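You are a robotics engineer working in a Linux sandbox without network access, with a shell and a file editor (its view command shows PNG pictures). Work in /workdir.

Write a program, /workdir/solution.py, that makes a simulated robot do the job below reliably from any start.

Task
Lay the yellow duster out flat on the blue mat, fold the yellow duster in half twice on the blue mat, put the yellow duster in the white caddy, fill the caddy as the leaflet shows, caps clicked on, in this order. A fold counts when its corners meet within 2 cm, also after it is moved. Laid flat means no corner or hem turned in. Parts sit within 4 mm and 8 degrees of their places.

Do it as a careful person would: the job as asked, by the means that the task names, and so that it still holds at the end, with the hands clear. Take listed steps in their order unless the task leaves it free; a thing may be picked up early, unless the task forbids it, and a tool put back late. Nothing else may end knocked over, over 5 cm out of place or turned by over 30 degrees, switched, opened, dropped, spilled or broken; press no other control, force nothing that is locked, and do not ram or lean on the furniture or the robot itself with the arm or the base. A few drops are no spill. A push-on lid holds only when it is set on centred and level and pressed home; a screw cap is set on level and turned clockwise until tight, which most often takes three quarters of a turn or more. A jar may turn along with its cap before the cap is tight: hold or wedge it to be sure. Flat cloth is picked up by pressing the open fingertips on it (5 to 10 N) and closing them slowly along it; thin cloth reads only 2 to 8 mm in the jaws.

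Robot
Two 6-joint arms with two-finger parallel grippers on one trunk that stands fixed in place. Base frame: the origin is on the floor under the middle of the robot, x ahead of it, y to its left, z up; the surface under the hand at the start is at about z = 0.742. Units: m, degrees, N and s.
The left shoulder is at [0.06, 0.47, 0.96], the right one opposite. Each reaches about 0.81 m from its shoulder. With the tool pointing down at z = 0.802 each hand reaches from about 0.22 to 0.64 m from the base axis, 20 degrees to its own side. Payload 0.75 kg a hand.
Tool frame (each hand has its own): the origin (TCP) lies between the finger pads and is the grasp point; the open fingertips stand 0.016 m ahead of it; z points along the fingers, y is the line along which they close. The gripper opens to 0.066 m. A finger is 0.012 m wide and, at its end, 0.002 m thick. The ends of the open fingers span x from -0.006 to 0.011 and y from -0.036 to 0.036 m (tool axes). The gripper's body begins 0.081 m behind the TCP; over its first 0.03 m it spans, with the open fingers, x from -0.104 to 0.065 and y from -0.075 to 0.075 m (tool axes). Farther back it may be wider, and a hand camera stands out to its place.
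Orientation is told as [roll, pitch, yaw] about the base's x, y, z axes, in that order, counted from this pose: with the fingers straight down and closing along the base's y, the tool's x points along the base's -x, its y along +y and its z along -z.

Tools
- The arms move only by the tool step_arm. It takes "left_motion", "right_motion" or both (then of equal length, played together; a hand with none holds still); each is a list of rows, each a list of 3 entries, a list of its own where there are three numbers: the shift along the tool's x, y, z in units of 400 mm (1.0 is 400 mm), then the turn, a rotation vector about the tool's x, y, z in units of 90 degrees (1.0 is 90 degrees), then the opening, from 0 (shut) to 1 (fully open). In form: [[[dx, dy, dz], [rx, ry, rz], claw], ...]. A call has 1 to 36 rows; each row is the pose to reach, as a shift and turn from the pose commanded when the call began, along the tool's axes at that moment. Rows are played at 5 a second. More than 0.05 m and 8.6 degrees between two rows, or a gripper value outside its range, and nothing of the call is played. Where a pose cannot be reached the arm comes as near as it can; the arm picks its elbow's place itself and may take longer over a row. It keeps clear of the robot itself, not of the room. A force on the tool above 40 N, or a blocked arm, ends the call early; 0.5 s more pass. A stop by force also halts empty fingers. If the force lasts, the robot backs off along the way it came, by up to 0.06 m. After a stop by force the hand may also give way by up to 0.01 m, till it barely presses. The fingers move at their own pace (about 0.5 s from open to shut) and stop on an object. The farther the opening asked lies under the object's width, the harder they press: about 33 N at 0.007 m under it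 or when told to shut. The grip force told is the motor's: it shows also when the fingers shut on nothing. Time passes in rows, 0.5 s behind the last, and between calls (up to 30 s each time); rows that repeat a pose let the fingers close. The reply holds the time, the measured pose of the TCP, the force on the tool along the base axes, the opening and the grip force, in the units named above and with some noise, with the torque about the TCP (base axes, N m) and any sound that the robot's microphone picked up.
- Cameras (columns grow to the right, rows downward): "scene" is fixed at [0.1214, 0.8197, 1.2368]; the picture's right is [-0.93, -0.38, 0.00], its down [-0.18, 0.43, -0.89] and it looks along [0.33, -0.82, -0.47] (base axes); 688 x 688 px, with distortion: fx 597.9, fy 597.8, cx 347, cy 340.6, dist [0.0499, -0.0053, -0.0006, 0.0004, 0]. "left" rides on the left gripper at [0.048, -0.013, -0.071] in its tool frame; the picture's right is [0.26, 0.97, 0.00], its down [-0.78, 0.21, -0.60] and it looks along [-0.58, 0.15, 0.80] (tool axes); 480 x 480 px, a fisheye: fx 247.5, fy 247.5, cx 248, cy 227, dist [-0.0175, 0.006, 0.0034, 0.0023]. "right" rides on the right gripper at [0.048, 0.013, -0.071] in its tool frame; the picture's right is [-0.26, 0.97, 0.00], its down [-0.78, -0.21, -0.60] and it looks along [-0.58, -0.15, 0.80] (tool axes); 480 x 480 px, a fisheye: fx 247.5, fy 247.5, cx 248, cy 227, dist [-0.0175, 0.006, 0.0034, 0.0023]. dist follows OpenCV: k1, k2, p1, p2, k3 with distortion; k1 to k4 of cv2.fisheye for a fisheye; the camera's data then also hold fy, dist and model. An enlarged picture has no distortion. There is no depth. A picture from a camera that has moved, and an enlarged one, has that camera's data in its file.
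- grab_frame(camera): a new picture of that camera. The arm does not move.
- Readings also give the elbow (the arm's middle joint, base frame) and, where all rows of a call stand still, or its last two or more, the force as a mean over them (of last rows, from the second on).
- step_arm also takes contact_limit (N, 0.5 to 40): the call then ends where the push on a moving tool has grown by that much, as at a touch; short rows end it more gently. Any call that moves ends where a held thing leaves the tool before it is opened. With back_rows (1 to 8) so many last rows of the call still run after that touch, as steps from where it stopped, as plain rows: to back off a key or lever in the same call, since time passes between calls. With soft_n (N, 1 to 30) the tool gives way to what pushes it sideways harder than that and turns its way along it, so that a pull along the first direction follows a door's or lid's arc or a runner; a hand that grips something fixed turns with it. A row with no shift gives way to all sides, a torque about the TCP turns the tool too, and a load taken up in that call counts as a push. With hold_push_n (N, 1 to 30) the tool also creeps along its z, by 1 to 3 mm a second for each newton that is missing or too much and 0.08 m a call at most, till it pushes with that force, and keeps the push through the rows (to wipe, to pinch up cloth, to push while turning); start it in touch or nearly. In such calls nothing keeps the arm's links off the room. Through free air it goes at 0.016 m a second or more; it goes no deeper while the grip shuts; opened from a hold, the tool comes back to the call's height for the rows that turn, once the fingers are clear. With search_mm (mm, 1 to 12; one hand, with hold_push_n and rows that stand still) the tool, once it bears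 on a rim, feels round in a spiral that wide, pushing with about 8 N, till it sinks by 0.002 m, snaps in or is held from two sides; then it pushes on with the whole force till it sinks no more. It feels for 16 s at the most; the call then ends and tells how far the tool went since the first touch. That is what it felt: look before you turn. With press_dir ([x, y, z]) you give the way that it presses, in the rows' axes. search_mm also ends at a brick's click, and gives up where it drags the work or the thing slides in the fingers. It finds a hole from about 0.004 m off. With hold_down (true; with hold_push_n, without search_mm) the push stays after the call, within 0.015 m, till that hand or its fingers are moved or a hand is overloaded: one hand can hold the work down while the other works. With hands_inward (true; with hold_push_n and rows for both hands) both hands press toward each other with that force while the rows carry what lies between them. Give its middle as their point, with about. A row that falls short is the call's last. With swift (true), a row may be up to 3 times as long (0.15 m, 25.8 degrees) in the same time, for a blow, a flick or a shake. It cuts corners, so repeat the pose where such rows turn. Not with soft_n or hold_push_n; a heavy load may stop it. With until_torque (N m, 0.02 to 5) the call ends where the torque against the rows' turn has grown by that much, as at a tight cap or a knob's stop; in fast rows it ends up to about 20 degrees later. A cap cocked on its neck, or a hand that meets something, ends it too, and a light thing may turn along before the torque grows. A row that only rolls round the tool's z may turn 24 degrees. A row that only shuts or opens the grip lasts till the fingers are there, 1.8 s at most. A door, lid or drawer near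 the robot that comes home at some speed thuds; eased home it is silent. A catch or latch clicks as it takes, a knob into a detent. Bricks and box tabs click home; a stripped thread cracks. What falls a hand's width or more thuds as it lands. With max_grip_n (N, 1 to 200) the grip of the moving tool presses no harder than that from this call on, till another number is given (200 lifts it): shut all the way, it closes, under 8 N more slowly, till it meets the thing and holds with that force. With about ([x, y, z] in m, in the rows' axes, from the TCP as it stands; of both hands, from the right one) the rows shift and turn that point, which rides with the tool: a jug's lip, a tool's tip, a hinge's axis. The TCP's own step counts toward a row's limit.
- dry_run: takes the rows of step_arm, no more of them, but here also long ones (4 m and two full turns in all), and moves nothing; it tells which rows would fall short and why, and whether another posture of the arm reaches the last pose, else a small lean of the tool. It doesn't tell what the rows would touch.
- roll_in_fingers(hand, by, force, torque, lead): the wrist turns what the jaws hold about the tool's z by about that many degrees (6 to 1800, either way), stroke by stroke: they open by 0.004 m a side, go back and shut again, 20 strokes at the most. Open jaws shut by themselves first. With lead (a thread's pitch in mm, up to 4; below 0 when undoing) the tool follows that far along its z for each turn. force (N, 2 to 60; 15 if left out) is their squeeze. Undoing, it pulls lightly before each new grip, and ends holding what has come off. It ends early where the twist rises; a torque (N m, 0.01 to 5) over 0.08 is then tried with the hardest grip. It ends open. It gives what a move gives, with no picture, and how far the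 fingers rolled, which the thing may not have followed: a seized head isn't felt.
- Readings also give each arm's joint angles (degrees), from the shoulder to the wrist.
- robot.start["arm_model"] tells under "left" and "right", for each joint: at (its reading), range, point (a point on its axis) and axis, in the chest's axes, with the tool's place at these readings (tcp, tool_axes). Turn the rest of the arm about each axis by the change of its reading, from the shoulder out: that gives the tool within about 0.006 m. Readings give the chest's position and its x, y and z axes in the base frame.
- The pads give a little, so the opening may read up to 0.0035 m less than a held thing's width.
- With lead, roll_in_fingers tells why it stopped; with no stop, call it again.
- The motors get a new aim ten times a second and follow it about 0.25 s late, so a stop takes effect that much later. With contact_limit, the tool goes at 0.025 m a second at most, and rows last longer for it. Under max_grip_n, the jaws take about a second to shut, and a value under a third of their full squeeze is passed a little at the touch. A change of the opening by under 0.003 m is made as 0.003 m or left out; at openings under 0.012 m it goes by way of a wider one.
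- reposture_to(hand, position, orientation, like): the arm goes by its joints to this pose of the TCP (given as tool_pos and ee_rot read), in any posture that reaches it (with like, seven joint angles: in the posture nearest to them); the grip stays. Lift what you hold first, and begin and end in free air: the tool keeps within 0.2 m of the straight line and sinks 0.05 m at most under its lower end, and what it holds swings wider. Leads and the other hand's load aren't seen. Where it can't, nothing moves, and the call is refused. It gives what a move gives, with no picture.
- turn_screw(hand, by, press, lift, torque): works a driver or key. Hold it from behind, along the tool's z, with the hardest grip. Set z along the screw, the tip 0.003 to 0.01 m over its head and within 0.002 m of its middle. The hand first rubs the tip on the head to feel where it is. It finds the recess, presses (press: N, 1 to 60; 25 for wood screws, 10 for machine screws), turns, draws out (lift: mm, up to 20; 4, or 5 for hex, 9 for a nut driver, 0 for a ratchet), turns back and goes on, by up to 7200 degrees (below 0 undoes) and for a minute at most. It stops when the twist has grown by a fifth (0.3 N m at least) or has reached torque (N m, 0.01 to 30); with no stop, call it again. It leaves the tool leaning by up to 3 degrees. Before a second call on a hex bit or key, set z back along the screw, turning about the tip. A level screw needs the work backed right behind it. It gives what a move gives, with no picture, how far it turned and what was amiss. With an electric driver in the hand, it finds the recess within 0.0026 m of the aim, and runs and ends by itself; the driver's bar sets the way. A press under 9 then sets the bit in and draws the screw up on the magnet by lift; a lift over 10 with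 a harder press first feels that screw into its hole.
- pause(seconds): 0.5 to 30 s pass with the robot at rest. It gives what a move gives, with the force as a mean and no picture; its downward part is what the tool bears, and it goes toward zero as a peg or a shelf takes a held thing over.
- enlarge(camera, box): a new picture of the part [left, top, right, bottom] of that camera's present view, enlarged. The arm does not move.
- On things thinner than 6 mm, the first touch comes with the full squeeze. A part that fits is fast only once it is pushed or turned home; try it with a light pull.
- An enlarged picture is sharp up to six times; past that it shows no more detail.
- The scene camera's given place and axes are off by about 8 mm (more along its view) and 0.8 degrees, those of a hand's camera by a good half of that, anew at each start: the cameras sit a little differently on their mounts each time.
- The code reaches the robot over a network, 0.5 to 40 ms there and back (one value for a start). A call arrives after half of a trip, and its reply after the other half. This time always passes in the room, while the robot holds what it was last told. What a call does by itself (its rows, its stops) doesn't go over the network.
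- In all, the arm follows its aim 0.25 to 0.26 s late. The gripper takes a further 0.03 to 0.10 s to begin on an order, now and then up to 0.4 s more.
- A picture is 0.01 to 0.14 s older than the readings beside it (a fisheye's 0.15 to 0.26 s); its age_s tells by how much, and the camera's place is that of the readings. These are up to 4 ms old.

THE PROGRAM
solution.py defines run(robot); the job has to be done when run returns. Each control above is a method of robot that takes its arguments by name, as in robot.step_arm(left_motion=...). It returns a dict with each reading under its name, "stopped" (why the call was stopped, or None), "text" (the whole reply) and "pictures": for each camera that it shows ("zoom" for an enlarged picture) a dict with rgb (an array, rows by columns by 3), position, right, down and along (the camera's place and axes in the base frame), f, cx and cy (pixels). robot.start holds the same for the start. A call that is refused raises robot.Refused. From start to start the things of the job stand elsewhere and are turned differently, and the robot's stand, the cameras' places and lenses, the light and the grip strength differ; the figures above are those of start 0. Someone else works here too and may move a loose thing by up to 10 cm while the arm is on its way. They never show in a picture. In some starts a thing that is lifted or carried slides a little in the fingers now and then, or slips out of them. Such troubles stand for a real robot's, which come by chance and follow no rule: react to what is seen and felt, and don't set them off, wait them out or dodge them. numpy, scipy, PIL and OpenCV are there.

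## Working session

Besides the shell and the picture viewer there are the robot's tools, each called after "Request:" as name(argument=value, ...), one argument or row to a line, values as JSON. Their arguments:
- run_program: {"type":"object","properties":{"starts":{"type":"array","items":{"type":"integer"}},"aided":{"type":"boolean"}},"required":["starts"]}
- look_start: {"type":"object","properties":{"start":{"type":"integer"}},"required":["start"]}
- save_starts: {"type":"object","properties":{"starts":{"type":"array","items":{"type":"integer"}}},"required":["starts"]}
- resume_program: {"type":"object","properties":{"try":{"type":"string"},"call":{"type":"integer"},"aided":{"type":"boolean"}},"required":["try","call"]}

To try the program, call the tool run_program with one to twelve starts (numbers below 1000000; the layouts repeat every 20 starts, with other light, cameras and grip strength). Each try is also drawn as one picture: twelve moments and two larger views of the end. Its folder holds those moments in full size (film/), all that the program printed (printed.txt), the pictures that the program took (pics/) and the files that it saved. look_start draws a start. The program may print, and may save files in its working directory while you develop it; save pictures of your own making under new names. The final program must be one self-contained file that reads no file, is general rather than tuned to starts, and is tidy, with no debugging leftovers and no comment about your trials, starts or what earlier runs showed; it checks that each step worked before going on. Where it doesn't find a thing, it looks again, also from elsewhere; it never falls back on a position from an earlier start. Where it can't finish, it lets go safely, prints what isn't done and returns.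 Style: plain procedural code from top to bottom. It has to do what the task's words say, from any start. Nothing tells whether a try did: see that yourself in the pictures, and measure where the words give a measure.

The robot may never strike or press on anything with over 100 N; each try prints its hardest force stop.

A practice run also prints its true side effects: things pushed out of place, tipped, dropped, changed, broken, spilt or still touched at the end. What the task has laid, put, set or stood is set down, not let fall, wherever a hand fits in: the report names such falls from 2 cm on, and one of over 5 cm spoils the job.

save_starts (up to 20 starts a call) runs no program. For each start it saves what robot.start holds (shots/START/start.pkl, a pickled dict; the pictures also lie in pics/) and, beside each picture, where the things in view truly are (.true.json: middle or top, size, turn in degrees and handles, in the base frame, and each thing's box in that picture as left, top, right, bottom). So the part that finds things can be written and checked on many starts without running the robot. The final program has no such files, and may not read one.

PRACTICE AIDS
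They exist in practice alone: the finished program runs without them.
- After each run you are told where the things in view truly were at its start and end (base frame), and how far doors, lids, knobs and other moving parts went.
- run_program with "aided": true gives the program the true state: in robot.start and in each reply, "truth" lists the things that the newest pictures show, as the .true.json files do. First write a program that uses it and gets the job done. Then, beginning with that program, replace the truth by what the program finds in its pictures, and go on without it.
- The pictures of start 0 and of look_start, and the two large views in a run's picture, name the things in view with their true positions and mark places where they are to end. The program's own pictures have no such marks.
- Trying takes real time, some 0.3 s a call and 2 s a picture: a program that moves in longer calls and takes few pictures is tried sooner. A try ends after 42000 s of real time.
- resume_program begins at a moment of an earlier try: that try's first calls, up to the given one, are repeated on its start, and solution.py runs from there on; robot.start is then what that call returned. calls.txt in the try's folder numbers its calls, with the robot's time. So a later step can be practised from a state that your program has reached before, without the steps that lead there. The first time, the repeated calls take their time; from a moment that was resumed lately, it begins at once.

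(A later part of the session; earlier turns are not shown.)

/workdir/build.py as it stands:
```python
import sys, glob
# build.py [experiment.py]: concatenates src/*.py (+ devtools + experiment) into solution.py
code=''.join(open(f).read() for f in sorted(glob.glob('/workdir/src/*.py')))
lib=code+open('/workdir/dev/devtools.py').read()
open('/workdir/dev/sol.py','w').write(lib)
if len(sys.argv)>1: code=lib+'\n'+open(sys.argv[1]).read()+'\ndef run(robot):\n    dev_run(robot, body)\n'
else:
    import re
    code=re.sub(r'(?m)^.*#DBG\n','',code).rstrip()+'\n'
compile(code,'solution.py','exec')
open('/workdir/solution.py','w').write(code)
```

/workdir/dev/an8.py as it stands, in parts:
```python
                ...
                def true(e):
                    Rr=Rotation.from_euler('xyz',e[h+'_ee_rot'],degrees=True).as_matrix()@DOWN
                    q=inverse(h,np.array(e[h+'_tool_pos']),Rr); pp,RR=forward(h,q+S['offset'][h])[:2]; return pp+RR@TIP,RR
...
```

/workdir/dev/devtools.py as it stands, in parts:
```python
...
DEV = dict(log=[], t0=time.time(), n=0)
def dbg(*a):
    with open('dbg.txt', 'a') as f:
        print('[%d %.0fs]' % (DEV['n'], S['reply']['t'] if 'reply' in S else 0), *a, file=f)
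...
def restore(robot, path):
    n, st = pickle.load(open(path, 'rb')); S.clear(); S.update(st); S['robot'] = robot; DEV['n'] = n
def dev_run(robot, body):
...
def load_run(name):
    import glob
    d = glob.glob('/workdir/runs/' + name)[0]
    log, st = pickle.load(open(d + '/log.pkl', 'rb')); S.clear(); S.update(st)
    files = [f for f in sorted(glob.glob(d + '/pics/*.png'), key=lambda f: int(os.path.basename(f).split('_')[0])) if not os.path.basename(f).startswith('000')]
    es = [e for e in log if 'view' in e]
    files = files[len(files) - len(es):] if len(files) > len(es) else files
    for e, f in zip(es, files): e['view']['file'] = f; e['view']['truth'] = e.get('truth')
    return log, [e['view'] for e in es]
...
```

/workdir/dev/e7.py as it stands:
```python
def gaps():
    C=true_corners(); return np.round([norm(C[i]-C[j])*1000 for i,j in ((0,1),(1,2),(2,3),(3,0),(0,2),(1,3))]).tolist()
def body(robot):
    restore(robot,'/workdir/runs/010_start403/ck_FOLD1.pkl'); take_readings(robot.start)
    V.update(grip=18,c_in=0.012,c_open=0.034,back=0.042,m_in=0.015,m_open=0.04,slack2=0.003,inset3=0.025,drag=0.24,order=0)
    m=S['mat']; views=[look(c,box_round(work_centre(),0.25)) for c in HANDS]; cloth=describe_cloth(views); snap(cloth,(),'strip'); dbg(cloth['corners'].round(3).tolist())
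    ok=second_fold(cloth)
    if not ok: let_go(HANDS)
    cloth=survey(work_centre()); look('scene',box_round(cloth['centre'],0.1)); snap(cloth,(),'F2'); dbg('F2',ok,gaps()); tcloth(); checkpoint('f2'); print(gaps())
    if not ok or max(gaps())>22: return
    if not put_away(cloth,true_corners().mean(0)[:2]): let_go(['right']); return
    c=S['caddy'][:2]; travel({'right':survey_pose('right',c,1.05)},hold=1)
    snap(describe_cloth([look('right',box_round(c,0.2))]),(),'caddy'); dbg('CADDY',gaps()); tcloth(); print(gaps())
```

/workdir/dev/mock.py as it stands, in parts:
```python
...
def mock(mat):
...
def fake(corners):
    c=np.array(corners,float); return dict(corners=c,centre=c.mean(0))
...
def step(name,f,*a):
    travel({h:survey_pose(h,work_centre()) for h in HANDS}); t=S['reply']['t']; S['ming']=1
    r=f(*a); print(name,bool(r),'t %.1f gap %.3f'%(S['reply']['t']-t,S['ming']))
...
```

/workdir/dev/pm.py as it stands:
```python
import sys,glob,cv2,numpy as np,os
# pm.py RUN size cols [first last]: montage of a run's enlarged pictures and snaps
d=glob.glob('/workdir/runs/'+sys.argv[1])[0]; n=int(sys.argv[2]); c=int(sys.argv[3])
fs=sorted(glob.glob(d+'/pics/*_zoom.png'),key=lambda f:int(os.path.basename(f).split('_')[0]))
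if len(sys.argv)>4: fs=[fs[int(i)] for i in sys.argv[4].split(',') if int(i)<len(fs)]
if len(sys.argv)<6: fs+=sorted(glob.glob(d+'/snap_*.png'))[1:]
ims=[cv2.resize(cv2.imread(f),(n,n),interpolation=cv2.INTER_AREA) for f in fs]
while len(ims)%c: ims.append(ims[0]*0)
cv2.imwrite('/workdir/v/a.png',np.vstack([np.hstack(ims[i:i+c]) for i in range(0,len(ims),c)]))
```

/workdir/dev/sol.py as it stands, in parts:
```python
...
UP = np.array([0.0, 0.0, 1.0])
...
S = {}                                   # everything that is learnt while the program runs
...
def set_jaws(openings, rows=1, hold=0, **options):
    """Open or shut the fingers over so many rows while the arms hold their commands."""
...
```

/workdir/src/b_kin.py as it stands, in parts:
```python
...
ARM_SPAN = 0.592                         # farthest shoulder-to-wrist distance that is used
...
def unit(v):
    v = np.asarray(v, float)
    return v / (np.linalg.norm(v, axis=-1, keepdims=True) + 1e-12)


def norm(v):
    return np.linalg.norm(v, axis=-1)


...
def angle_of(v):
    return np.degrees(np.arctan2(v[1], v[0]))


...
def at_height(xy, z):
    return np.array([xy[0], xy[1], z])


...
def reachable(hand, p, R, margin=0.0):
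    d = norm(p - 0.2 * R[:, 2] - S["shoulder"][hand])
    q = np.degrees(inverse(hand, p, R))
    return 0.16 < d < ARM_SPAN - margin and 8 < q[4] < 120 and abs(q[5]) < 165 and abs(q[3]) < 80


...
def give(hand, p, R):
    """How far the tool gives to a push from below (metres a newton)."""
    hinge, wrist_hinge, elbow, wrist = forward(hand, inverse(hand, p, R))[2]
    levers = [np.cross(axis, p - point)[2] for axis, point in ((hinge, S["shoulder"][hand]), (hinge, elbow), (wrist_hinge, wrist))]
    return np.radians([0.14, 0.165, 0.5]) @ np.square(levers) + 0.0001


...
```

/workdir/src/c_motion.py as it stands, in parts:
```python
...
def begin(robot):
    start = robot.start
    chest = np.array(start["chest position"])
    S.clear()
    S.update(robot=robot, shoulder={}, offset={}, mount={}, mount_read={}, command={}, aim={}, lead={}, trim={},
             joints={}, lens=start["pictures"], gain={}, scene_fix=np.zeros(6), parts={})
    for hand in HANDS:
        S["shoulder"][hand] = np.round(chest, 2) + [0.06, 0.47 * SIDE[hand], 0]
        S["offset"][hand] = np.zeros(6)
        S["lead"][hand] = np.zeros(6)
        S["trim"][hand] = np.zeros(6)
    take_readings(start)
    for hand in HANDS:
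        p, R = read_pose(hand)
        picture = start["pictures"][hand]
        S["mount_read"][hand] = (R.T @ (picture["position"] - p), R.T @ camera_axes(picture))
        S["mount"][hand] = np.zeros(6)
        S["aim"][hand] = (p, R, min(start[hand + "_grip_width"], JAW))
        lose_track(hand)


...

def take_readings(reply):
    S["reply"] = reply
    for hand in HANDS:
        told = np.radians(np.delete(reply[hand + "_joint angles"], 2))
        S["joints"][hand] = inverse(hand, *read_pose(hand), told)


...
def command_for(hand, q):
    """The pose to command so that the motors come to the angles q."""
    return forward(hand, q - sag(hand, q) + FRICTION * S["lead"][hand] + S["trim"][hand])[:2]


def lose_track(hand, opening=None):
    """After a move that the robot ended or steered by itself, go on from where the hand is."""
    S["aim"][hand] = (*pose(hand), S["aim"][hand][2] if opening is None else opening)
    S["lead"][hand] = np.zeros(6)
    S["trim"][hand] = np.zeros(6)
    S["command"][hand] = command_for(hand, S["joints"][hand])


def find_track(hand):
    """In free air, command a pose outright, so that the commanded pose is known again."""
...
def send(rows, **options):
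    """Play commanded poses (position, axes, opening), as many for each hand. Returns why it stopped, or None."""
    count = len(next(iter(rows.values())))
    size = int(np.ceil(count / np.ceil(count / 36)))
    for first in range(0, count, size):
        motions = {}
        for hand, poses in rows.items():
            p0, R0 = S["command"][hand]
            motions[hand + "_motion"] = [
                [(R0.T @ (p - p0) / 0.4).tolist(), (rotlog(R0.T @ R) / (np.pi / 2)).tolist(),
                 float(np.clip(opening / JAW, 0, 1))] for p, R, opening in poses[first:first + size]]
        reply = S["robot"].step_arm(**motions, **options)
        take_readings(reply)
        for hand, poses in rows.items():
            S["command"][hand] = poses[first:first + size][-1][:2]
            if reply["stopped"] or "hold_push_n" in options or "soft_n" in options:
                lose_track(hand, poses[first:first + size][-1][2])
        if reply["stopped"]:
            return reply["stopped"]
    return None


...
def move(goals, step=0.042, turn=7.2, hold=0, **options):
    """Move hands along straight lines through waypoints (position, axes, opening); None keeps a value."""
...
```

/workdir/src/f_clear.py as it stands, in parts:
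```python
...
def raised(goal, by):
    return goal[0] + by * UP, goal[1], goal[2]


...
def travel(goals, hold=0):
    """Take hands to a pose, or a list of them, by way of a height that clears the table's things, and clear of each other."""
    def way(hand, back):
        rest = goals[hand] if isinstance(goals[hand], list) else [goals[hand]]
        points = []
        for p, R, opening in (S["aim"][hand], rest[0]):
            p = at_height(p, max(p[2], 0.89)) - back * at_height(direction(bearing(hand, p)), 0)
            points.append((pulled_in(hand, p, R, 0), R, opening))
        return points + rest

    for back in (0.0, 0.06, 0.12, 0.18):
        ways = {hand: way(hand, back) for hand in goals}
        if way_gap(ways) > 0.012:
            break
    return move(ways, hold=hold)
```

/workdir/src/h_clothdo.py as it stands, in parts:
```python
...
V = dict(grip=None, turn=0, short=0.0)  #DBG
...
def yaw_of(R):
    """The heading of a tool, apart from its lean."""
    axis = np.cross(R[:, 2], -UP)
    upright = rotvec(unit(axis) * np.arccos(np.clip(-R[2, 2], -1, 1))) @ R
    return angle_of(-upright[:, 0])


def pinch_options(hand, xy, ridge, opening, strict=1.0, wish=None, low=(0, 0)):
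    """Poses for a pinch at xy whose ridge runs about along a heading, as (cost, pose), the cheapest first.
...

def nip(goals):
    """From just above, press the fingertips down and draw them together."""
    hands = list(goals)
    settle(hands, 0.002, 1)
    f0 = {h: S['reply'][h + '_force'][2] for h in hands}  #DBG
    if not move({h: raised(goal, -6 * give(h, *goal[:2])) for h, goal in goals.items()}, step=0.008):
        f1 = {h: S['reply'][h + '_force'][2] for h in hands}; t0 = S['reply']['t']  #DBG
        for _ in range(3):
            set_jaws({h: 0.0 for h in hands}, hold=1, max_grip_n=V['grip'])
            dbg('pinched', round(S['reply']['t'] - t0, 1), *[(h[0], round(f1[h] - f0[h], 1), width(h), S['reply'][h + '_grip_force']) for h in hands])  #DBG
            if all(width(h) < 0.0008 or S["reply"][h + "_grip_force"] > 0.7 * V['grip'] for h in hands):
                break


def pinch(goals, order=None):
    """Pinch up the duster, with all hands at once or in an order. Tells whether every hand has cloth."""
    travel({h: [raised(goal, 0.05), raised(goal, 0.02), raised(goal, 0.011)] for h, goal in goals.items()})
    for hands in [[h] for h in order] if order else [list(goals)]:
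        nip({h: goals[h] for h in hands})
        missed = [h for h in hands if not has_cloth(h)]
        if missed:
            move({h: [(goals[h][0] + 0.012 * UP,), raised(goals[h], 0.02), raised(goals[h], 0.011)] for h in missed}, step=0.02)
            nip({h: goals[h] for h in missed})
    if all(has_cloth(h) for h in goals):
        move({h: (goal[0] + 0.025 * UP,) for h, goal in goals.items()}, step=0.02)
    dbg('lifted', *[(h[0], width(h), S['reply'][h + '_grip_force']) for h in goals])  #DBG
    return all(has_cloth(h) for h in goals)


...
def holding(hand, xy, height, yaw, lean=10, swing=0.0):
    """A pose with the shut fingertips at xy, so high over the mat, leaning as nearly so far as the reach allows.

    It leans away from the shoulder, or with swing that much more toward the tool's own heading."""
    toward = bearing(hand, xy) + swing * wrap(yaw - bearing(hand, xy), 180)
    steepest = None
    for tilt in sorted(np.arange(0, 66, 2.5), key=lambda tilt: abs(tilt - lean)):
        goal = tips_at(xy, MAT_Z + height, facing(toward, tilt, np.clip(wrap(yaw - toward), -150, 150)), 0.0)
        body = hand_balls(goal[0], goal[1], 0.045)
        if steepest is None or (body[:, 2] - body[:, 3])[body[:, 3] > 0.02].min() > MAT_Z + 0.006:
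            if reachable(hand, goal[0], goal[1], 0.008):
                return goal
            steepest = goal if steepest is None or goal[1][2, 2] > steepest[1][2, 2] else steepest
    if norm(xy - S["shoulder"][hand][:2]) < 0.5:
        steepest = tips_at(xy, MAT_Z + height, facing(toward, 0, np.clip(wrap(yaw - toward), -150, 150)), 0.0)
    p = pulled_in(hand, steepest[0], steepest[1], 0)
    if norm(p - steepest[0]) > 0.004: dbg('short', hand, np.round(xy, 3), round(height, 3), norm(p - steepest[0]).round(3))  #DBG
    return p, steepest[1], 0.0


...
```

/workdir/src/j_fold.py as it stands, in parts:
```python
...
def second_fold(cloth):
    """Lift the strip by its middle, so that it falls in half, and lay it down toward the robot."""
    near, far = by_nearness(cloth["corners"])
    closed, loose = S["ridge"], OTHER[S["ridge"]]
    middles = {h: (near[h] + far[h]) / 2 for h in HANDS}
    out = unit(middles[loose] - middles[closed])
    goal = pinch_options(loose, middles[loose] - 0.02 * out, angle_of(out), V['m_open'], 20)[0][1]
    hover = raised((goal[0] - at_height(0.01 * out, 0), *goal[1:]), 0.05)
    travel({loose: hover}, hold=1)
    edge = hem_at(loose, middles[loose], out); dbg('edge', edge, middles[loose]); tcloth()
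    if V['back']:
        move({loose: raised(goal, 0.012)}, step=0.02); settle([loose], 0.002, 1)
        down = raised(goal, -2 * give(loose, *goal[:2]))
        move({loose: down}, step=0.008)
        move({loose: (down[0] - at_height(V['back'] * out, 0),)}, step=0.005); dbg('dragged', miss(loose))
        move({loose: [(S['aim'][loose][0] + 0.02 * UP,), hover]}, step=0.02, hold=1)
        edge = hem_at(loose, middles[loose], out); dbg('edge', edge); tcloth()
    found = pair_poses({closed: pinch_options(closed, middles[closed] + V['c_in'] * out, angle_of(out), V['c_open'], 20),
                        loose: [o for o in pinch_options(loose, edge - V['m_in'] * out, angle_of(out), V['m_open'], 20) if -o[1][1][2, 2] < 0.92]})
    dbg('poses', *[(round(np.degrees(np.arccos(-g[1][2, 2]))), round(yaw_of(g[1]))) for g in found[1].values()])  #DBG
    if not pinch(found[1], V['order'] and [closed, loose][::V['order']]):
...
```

```bash
cd /workdir && python3 - <<'E'
s=open('src/b_kin.py').read()
s=s.replace("""    return 0.16 < d < ARM_SPAN - margin and 8 < q[4] < 120 and abs(q[5]) < 165 and abs(q[3]) < 80""",
"""    return (0.16 < d < ARM_SPAN - margin and q[1] - np.degrees(S["offset"][hand][1]) < 69 - 200 * margin
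            and 8 < q[4] < 120 and abs(q[5]) < 165 and abs(q[3]) < 80)""")
open('src/b_kin.py','w').write(s)
s=open('src/c_motion.py').read()
s=s.replace("""            if reply["stopped"] or "hold_push_n" in options or "soft_n" in options:
""","""            if reply["stopped"] or "hold_push_n" in options or "soft_n" in options or hand + " hand out of reach" in reply["text"]:
""")
s=s.replace("""    S["command"][hand] = command_for(hand, S["joints"][hand])

""","""    S["command"][hand] = command_for(hand, S["joints"][hand])
    S["adrift"].add(hand)

""",1)
s=s.replace("""    take_readings(reply)
    S["command"][hand] = (p, R)
""","""    take_readings(reply)
    S["command"][hand] = (p, R)
    S["adrift"].discard(hand)
""")
s=s.replace("gain={}, scene_fix=np.zeros(6), parts={})","gain={}, scene_fix=np.zeros(6), parts={}, adrift=set())")
open('src/c_motion.py','w').write(s)
s=open('src/f_clear.py').read()
s=s.replace("""    for back in (0.0, 0.06, 0.12, 0.18):
""","""    for hand in S["adrift"] & set(goals):
        move({hand: way(hand, 0)[0]})
        find_track(hand)
    for back in (0.0, 0.06, 0.12, 0.18):
""")
open('src/f_clear.py','w').write(s)
s=open('src/h_clothdo.py').read()
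s=s.replace("""    if not move({h: raised(goal, -6 * give(h, *goal[:2])) for h, goal in goals.items()}, step=0.008):""","""    if not move({h: pressed(h, goal, 6) for h, goal in goals.items()}, step=0.008):""")
s=s.replace('''def nip(goals):''','''def pressed(hand, goal, force):
    """The pose to aim at so that the fingertips bear on goal with a force, and do not skid outward."""
    outward = goal[0][:2] - S["shoulder"][hand][:2]
    skid = 0.02 * max(0, norm(outward) - 0.45) * unit(outward)
    return goal[0] - at_height(skid, force * give(hand, *goal[:2])), *goal[1:]


def nip(goals):''')
open('src/h_clothdo.py','w').write(s)
s=open('src/j_fold.py').read()
s=s.replace("""    goal = pinch_options(loose, middles[loose] - 0.02 * out, angle_of(out), V['m_open'], 20)[0][1]
""","""    goal = pinch_options(loose, middles[loose] - (0.015 + V['back']) * out, angle_of(out), V['m_open'], 20)[0][1]
    goal = (goal[0] + at_height(V['back'] * out, 0), *goal[1:]); dbg('push', yaw_of(goal[1]), goal[1][2, 2])
""")
s=s.replace("down = raised(goal, -2 * give(loose, *goal[:2]))","down = pressed(loose, raised(goal, 0.002), 2)")
open('src/j_fold.py','w').write(s)
s=open('dev/devtools.py').read()
s=s.replace("S['robot'] = robot; DEV['n'] = n","S['robot'] = robot; DEV['n'] = n; S.setdefault('adrift', set())")
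s=s.replace("log, st = pickle.load(open(d + '/log.pkl', 'rb')); S.clear(); S.update(st)","log, st = pickle.load(open(d + '/log.pkl', 'rb')); S.clear(); S.update(st); S.setdefault('adrift', set())")
open('dev/devtools.py','w').write(s)
E
sed -i 's/back=0.042/back=0.036/' dev/e7.py; python3 build.py dev/e7.py; cat > dev/m2.py <<'E'
import sys; sys.path.insert(0,'/workdir/dev')
from mock import *
V.update(grip=18,c_in=0.012,c_open=0.034,back=0.036,m_in=0.015,m_open=0.04,slack2=0.003,inset3=0.025,drag=0.24,order=0)
mock((.566,-.04)); S['ridge']='right'; sol.pinch=lambda g,o=None: sol._p(g,o); sol.dbg=print
sol.cloth_mask=lambda v:np.ones((9,9)); sol.project=lambda v,p:np.where(p[:,1:2]<0.027,4.,-9)*np.ones(2)
step('fold2',second_fold,fake([[0.357, -0.124], [0.667, -0.131], [0.673, 0.026], [0.348, 0.028]]))
E
python3 dev/m2.py
```

```text
push -89.44374777291932 -0.737277336810124
edge [0.5105 0.027 ] [0.5105 0.027 ]
dragged [ 0.0001 -0.      0.0001]
edge [0.5105 0.027 ]
poses (27, -89) (27, 91)
pinched 0.9 ('l', 0.0, 0.002, 30) ('r', 0.0, 0.002, 30)
lifted ('l', 0.002, 30) ('r', 0.002, 30)
short left [0.616 0.012] 0.17 0.03
lean 30 1 0.022
short left [0.597 0.012] 0.145 0.04
lean 30 1 0.034
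fold2 True t 25.6 gap 0.020
```

```bash
cd /workdir && python3 - <<'E'
s=open('src/h_clothdo.py').read()
s=s.replace("""    if norm(xy - S["shoulder"][hand][:2]) < 0.5:
        steepest""","""    if swing > 0:
        return holding(hand, xy, height, yaw, lean, swing - 0.25)
    if norm(xy - S["shoulder"][hand][:2]) < 0.5:
        steepest""")
open('src/h_clothdo.py','w').write(s)
E
python3 build.py dev/e7.py; python3 dev/m2.py | tail -4
```

```text
lifted ('l', 0.002, 30) ('r', 0.002, 30)
lean 30 1 0.022
lean 30 1 0.034
fold2 True t 25.2 gap 0.020
```

Request:
resume_program(
  try="010_start403",
  call=129,
  aided=true,
)

```text
start 403: the program ran to its end; ended at 225 s after 25 calls; force stops 0; side effects: none; picture: runs/025_start403/film.png
truly, at the start (base frame, m): yellow duster middle [0.422, 0.28, 0.762], its own corners [[0.469, 0.311, 0.741], [0.525, 0.252, 0.741], [0.406, 0.3, 0.795], [0.402, 0.372, 0.741]], 20% lying open; blue mat top [0.566, -0.04, 0.742], turned -90.0 degrees; white caddy top [0.519, -0.375, 0.745], turned -90.0 degrees; screen mist bottle middle [0.756, 0.314, 0.79], turned -126.0 degrees; swab tube middle [0.642, 0.286, 0.781], turned -137.0 degrees; lens brush middle [0.555, 0.211, 0.783], turned -132.0 degrees; air blower middle [0.572, 0.415, 0.797], turned -18.0 degrees; bottle cap middle [0.634, 0.339, 0.755], turned -23.0 degrees; tube cap middle [0.559, 0.297, 0.747], turned -67.0 degrees
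truly, at the end (base frame, m): yellow duster middle [0.517, -0.044, 0.747], its own corners [[0.661, 0.029, 0.743], [0.384, 0.035, 0.743], [0.381, 0.038, 0.744], [0.666, 0.029, 0.744]], 46% lying open; blue mat top [0.566, -0.04, 0.742], turned -90.0 degrees; white caddy top [0.519, -0.375, 0.745], turned -90.0 degrees; screen mist bottle middle [0.756, 0.314, 0.79], turned -126.0 degrees; swab tube middle [0.642, 0.286, 0.781], turned -137.0 degrees; lens brush middle [0.595, 0.234, 0.75], turned -65.0 degrees; air blower middle [0.572, 0.415, 0.797], turned -18.0 degrees; bottle cap middle [0.634, 0.339, 0.755], turned -23.0 degrees; tube cap middle [0.559, 0.297, 0.747], turned -66.0 degrees
[277.0, 4.0, 285.0, 5.0, 280.0, 282.0]
```

```bash
cd /workdir && cat runs/025_start403/dbg.txt; python3 dev/pm.py '025_*' 450 3 4,5,6,7,11
```

```text
[131 194s] [[0.357, -0.124], [0.667, -0.131], [0.673, 0.026], [0.348, 0.028]]
[131 194s] push -89.6325465351662 -0.737277336810124
[133 197s] edge [0.5107 0.0345] [0.5108 0.027 ]
[133 197s]  open 0.5 top 0.763 [[0.659, 0.025, 0.743], [0.343, 0.019, 0.745], [0.351, 0.03, 0.744], [0.669, 0.025, 0.748]]
[136 202s] dragged [-0.0032 -0.0019 -0.0032]
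[138 204s] edge [0.5108 0.0295]
[138 204s]  open 0.5 top 0.768 [[0.659, 0.024, 0.743], [0.343, 0.019, 0.744], [0.363, 0.032, 0.743], [0.661, 0.025, 0.751]]
[138 204s] poses (25, -90) (27, 90)
[141 211s] pinched 2.3 ('l', 7.6, 0.0056, 21.5) ('r', 6.9, 0.0, 19.7)
[145 214s] STOP stopped in row 2 (right hand): the held thing left the tool; the commanded pose is now the measured one
[145 217s] pinched 2.5 ('r', 10.5, 0.0, 21.1)
[145 217s] lifted ('l', 0.0024, 16.0) ('r', 0.0, 21.1)
[154 224s] F2 False [277.0, 4.0, 285.0, 5.0, 280.0, 282.0]
[154 224s]  open 0.46 top 0.77 [[0.654, 0.028, 0.743], [0.377, 0.033, 0.743], [0.374, 0.036, 0.744], [0.659, 0.028, 0.744]]
[154 224s] CHECKPOINT f2 154
[154 224s] wall 186
```

View /workdir/v/a.png

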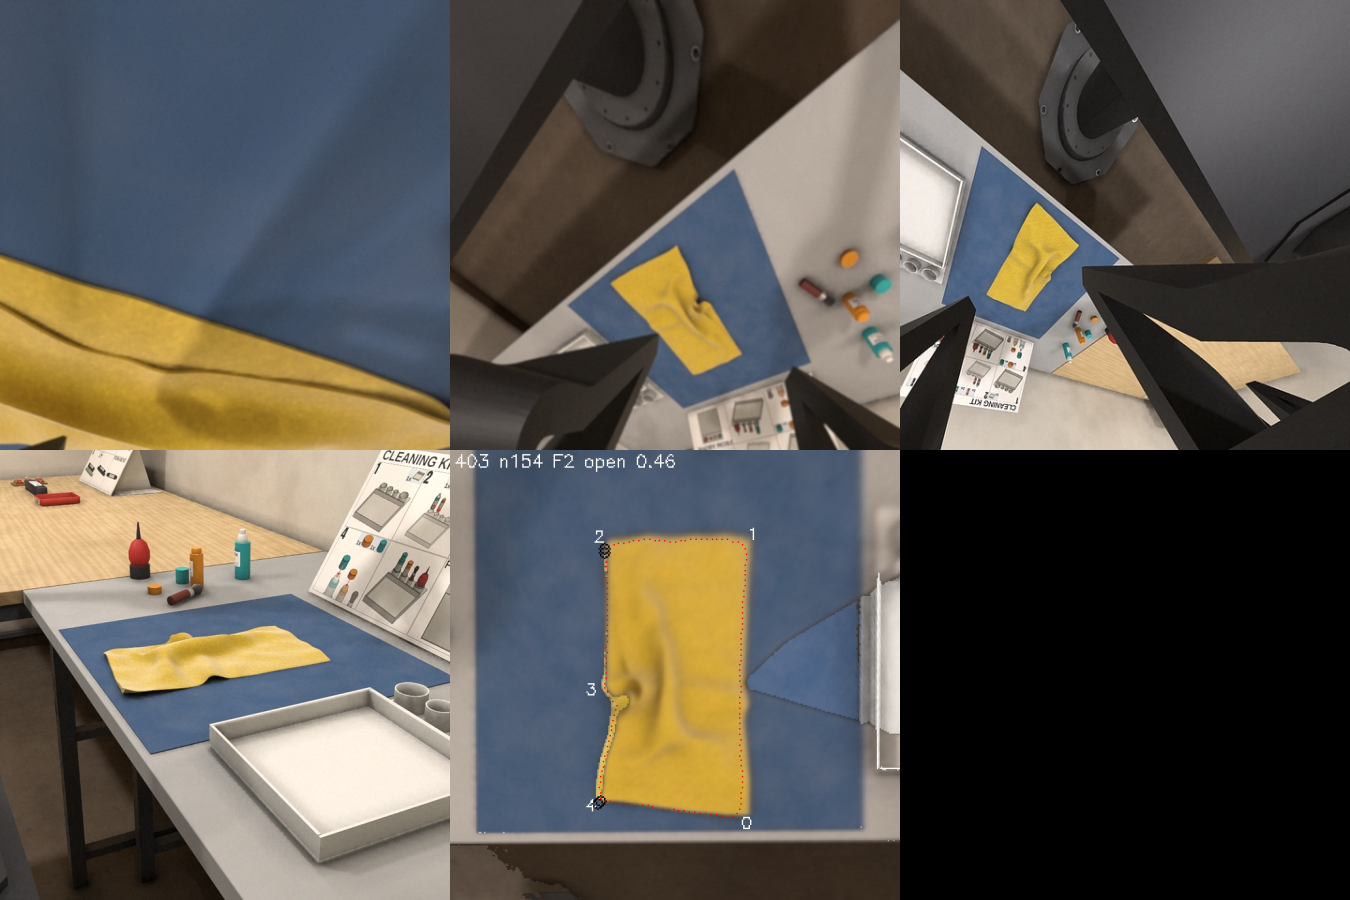

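```bash
cd /workdir && python3 - <<'E'
s=open('src/h_clothdo.py').read()
s=s.replace("""            move({h: [(goals[h][0] + 0.012 * UP,), raised(goals[h], 0.02), raised(goals[h], 0.011)] for h in missed}, step=0.02)
""","""            move({h: (goals[h][0] + 0.02 * UP,) for h in missed}, step=0.02)
            set_jaws({h: goals[h][2] for h in missed})
            move({h: raised(goals[h], 0.011) for h in missed}, step=0.02)
""")
open('src/h_clothdo.py','w').write(s)
E
sed -i 's/back=0.036/back=0.033/; s/c_in=0.012/c_in=0.022/' dev/e7.py; python3 build.py dev/e7.py
```

```text
(no output)
```

Request:
resume_program(
  try="010_start403",
  call=129,
  aided=true,
)

```text
start 403: the program ran to its end; ended at 252 s after 39 calls; force stops 0; side effects: none; picture: runs/026_start403/film.png
truly, at the start (base frame, m): yellow duster middle [0.422, 0.28, 0.762], its own corners [[0.469, 0.311, 0.741], [0.525, 0.252, 0.741], [0.406, 0.3, 0.795], [0.402, 0.372, 0.741]], 20% lying open; blue mat top [0.566, -0.04, 0.742], turned -90.0 degrees; white caddy top [0.519, -0.375, 0.745], turned -90.0 degrees; screen mist bottle middle [0.756, 0.314, 0.79], turned -126.0 degrees; swab tube middle [0.642, 0.286, 0.781], turned -137.0 degrees; lens brush middle [0.555, 0.211, 0.783], turned -132.0 degrees; air blower middle [0.572, 0.415, 0.797], turned -18.0 degrees; bottle cap middle [0.634, 0.339, 0.755], turned -23.0 degrees; tube cap middle [0.559, 0.297, 0.747], turned -67.0 degrees
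truly, at the end (base frame, m): yellow duster middle [0.524, -0.373, 0.756], its own corners [[0.598, -0.305, 0.749], [0.593, -0.307, 0.747], [0.584, -0.308, 0.757], [0.609, -0.316, 0.749]], 24% lying open; blue mat top [0.566, -0.04, 0.742], turned -90.0 degrees; white caddy top [0.519, -0.375, 0.745], turned -90.0 degrees; screen mist bottle middle [0.756, 0.314, 0.79], turned -126.0 degrees; swab tube middle [0.642, 0.286, 0.781], turned -137.0 degrees; lens brush middle [0.595, 0.234, 0.75], turned -65.0 degrees; air blower middle [0.572, 0.415, 0.797], turned -18.0 degrees; bottle cap middle [0.634, 0.339, 0.755], turned -23.0 degrees; tube cap middle [0.559, 0.297, 0.747], turned -66.0 degrees; green plug middle [0.412, -0.57, 0.745], turned -90.0 degrees; white caddy middle [0.556, -0.375, 0.755], turned -90.0 degrees; orange plug middle [0.415, -0.615, 0.744], turned -90.0 degrees; green lead middle [0.546, -0.57, 0.742]; yellow plug middle [0.414, -0.66, 0.745], turned -90.0 degrees; orange lead middle [0.546, -0.615, 0.742]; yellow lead middle [0.546, -0.66, 0.742]
[3.0, 9.0, 20.0, 18.0, 9.0, 21.0]
[6.0, 13.0, 27.0, 16.0, 16.0, 18.0]
```

```bash
cd /workdir && cat runs/026_start403/dbg.txt; python3 dev/pm.py '026_*' 450 3 4,5,6,7,11
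```

```text
[131 194s] [[0.357, -0.124], [0.666, -0.131], [0.674, 0.026], [0.348, 0.029]]
[131 194s] push -89.7516080793107 -0.766044443118978
[133 197s] edge [0.5109 0.0343] [0.5109 0.0273]
[133 197s]  open 0.5 top 0.763 [[0.659, 0.025, 0.743], [0.343, 0.019, 0.745], [0.351, 0.03, 0.744], [0.669, 0.025, 0.748]]
[136 203s] dragged [-0.0037 -0.001  -0.0031]
[138 205s] edge [0.5109 0.0293]
[138 205s]  open 0.5 top 0.766 [[0.659, 0.024, 0.743], [0.343, 0.019, 0.744], [0.361, 0.032, 0.743], [0.662, 0.025, 0.751]]
[138 205s] poses (27, -90) (30, 90)
[142 214s] pinched 3.4 ('l', 9.2, 0.007, 18.0) ('r', 10.5, 0.0042, 18.3)
[143 215s] lifted ('l', 0.007, 18.3) ('r', 0.0042, 18.3)
[145 216s] both open 0.42 top 0.811 [[0.637, 0.028, 0.743], [0.377, 0.026, 0.744], [0.382, 0.03, 0.744], [0.642, 0.024, 0.748]]
[145 216s] lean 30 1 0.022
[147 220s] hang open 0.1 top 0.925 [[0.612, 0.025, 0.767], [0.608, 0.033, 0.77], [0.583, 0.024, 0.774], [0.629, 0.011, 0.766]]
[147 220s] lean 30 1 0.026
[149 223s] down open 0.24 top 0.773 [[0.508, 0.03, 0.744], [0.506, 0.033, 0.743], [0.5, 0.026, 0.743], [0.514, 0.017, 0.757]]
[156 228s] F2 True [3.0, 9.0, 20.0, 18.0, 9.0, 21.0]
[156 228s]  open 0.26 top 0.77 [[0.508, 0.031, 0.744], [0.506, 0.033, 0.743], [0.501, 0.026, 0.743], [0.515, 0.018, 0.754]]
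[156 228s] CHECKPOINT f2 156
[157 230s] poses (20, 49)
[160 238s] pinched 3.7 ('r', 9.0, 0.0063, 16.6)
[161 240s] lifted ('r', 0.0059, 16.6)
[161 240s] lifted open 0.21 top 0.795 [[0.508, 0.026, 0.768], [0.508, 0.025, 0.761], [0.499, 0.021, 0.766], [0.508, 0.025, 0.767]]
[162 244s] over open 0.12 top 1.027 [[0.448, -0.444, 0.998], [0.447, -0.447, 0.991], [0.439, -0.449, 0.997], [0.448, -0.446, 0.997]]
[168 252s] CADDY [6.0, 13.0, 27.0, 16.0, 16.0, 18.0]
[168 252s]  open 0.24 top 0.778 [[0.592, -0.306, 0.749], [0.587, -0.308, 0.747], [0.578, -0.309, 0.757], [0.603, -0.317, 0.749]]
[168 252s] wall 413
```

View /workdir/v/a.png

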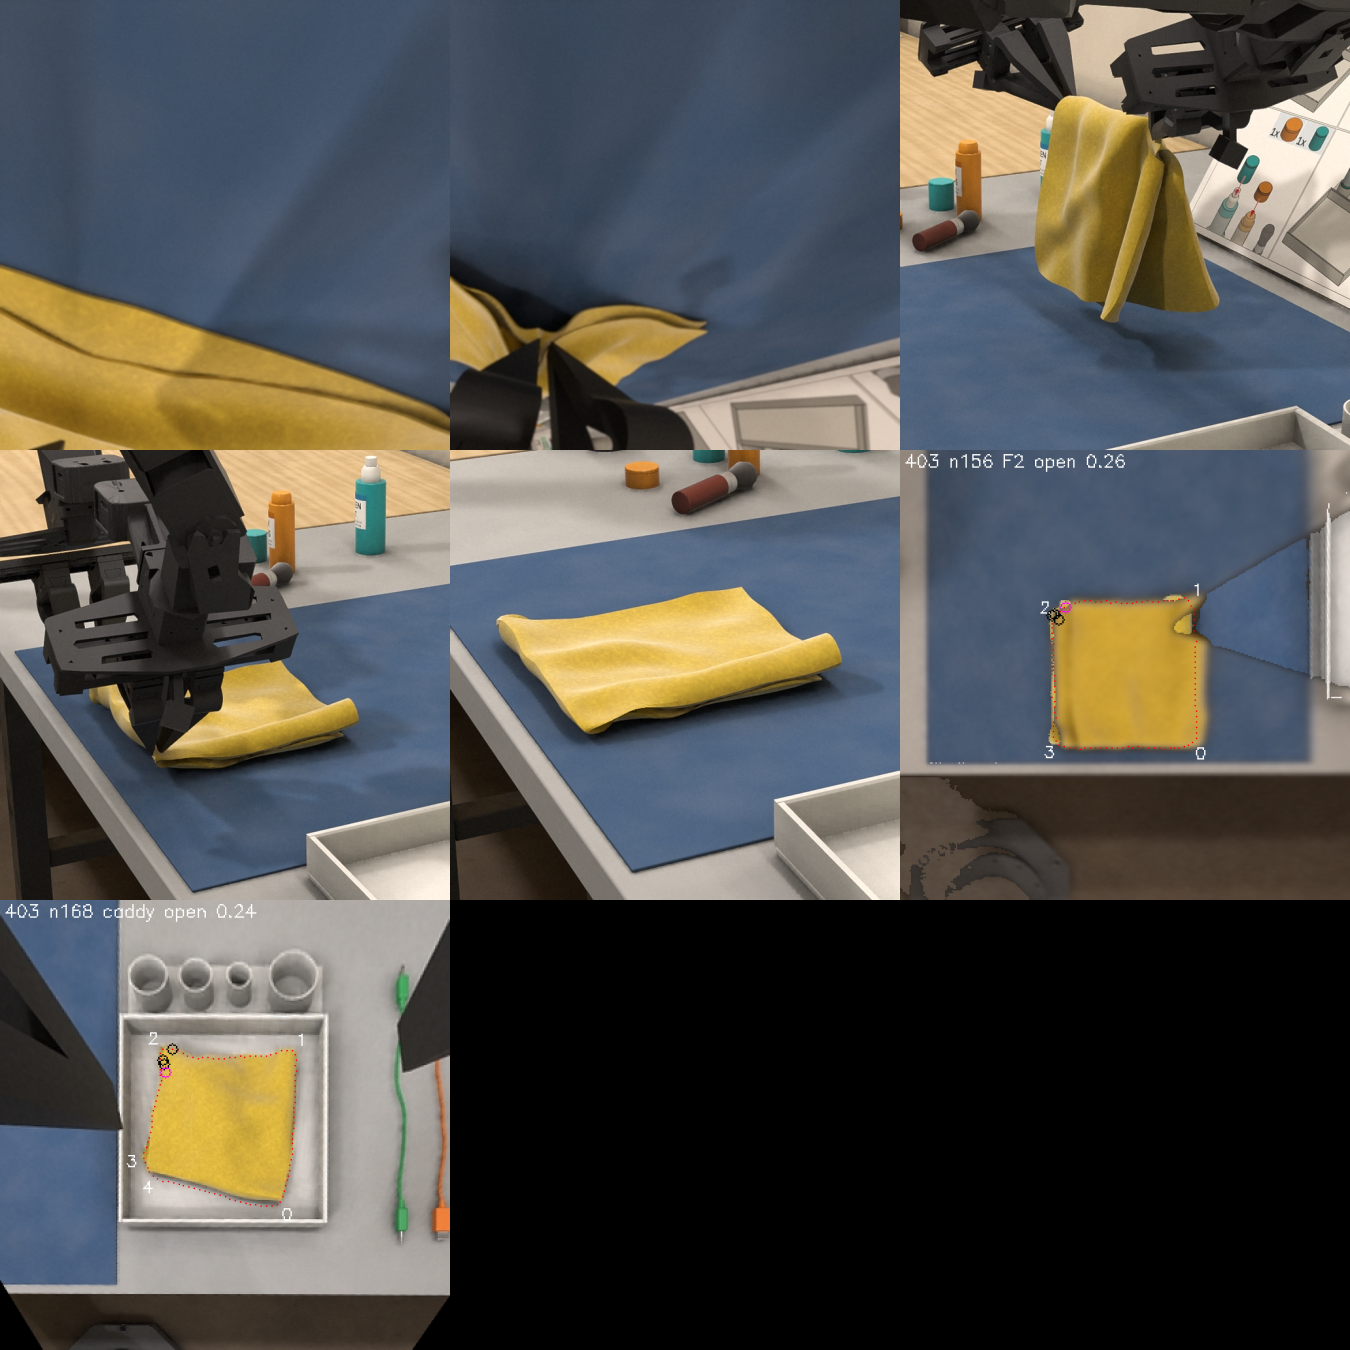

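```bash
cd /workdir
cp -r src dev/src_026; python3 - <<'E'
import json,glob
for f in sorted(glob.glob('shots/0/pics/*.true.json'))[:3]:
    t=json.load(open(f)); print(f)
    for o in (t if isinstance(t,list) else t.get('things',t)):
        if any(k in o['name'] for k in ('caddy','bottle','tube','brush','blower','well')): print('  ',{k:v for k,v in o.items() if k!='box'})
    break
import pickle,sys
sys.path.insert(0,'dev')
log,st=pickle.load(open('runs/026_start403/log.pkl','rb'))
for o in log[-1]['truth']: print(o)
E
```

```text
shots/0/pics/000_left.true.json
   {'name': 'white caddy', 'top': [0.419, -0.325, 0.745], 'size': [0.204, 0.204], 'yaw': -90.0}
   {'name': 'screen mist bottle', 'centre': [0.575, 0.375, 0.79], 'size': [0.032, 0.032, 0.101], 'yaw': 123.0, 'tilt': 0, 'foot_top_z': [0.74, 0.841]}
   {'name': 'swab tube', 'centre': [0.727, 0.25, 0.781], 'size': [0.026, 0.026, 0.082], 'yaw': -96.0, 'tilt': 0, 'foot_top_z': [0.74, 0.822]}
   {'name': 'lens brush', 'centre': [0.638, 0.394, 0.783], 'size': [0.022, 0.022, 0.086], 'yaw': -24.0, 'tilt': 0, 'foot_top_z': [0.74, 0.826]}
   {'name': 'air blower', 'centre': [0.509, 0.355, 0.797], 'size': [0.044, 0.044, 0.115], 'yaw': -179.0, 'tilt': 0, 'foot_top_z': [0.74, 0.855]}
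   {'name': 'bottle cap', 'centre': [0.666, 0.273, 0.755], 'size': [0.027, 0.027, 0.03], 'yaw': -170.0, 'tilt': 0, 'foot_top_z': [0.74, 0.769]}
   {'name': 'tube cap', 'centre': [0.523, 0.292, 0.747], 'size': [0.027, 0.027, 0.015], 'yaw': -34.0, 'tilt': 0, 'foot_top_z': [0.74, 0.755]}
   {'name': 'white caddy', 'centre': [0.456, -0.325, 0.755], 'size': [0.216, 0.29, 0.03], 'yaw': -90.0, 'tilt': 0, 'foot_top_z': [0.74, 0.77]}
{'name': 'yellow duster', 'centre': [0.524, -0.373, 0.756], 'corners': [[0.609, -0.316, 0.749], [0.469, -0.292, 0.753], [0.436, -0.436, 0.766], [0.591, -0.452, 0.749]], 'top_z': 0.778, 'own_corners': [[0.598, -0.305, 0.749], [0.593, -0.307, 0.747], [0.584, -0.308, 0.757], [0.609, -0.316, 0.749]], 'lies_open': 0.24}
{'name': 'blue mat', 'top': [0.566, -0.04, 0.742], 'size': [0.426, 0.436], 'yaw': -90.0}
{'name': 'white caddy', 'top': [0.519, -0.375, 0.745], 'size': [0.204, 0.204], 'yaw': -90.0}
{'name': 'screen mist bottle', 'centre': [0.756, 0.314, 0.79], 'size': [0.032, 0.032, 0.101], 'yaw': -126.0, 'tilt': 0, 'foot_top_z': [0.74, 0.841]}
{'name': 'swab tube', 'centre': [0.642, 0.286, 0.781], 'size': [0.026, 0.026, 0.082], 'yaw': -137.0, 'tilt': 0, 'foot_top_z': [0.74, 0.822]}
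{'name': 'lens brush', 'centre': [0.595, 0.234, 0.75], 'size': [0.022, 0.022, 0.086], 'yaw': -65.0, 'tilt': 89, 'foot_top_z': [0.735, 0.765]}
{'name': 'air blower', 'centre': [0.572, 0.415, 0.797], 'size': [0.044, 0.044, 0.115], 'yaw': -18.0, 'tilt': 0, 'foot_top_z': [0.74, 0.855]}
{'name': 'bottle cap', 'centre': [0.634, 0.339, 0.755], 'size': [0.027, 0.027, 0.03], 'yaw': -23.0, 'tilt': 0, 'foot_top_z': [0.74, 0.769]}
{'name': 'tube cap', 'centre': [0.559, 0.297, 0.747], 'size': [0.027, 0.027, 0.015], 'yaw': -66.0, 'tilt': 0, 'foot_top_z': [0.74, 0.755]}
{'name': 'green plug', 'centre': [0.412, -0.57, 0.745], 'size': [0.011, 0.011, 0.04], 'yaw': -90.0, 'tilt': 90, 'foot_top_z': [0.74, 0.751]}
{'name': 'white caddy', 'centre': [0.556, -0.375, 0.755], 'size': [0.216, 0.29, 0.03], 'yaw': -90.0, 'tilt': 0, 'foot_top_z': [0.74, 0.77]}
{'name': 'orange plug', 'centre': [0.415, -0.615, 0.744], 'size': [0.017, 0.009, 0.035], 'yaw': -90.0, 'tilt': 90, 'foot_top_z': [0.74, 0.749]}
{'name': 'green lead', 'centre': [0.546, -0.57, 0.742], 'corners': [[0.653, -0.57, 0.745], [0.653, -0.57, 0.745], [0.439, -0.57, 0.745], [0.439, -0.57, 0.745]], 'top_z': 0.745}
{'name': 'yellow plug', 'centre': [0.414, -0.66, 0.745], 'size': [0.011, 0.011, 0.036], 'yaw': -90.0, 'tilt': 90, 'foot_top_z': [0.74, 0.751]}
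{'name': 'orange lead', 'centre': [0.546, -0.615, 0.742], 'corners': [[0.653, -0.615, 0.744], [0.653, -0.615, 0.744], [0.439, -0.615, 0.744], [0.439, -0.615, 0.744]], 'top_z': 0.744}
{'name': 'yellow lead', 'centre': [0.546, -0.66, 0.742], 'corners': [[0.653, -0.66, 0.745], [0.653, -0.66, 0.745], [0.439, -0.66, 0.745], [0.439, -0.66, 0.745]], 'top_z': 0.745}
```

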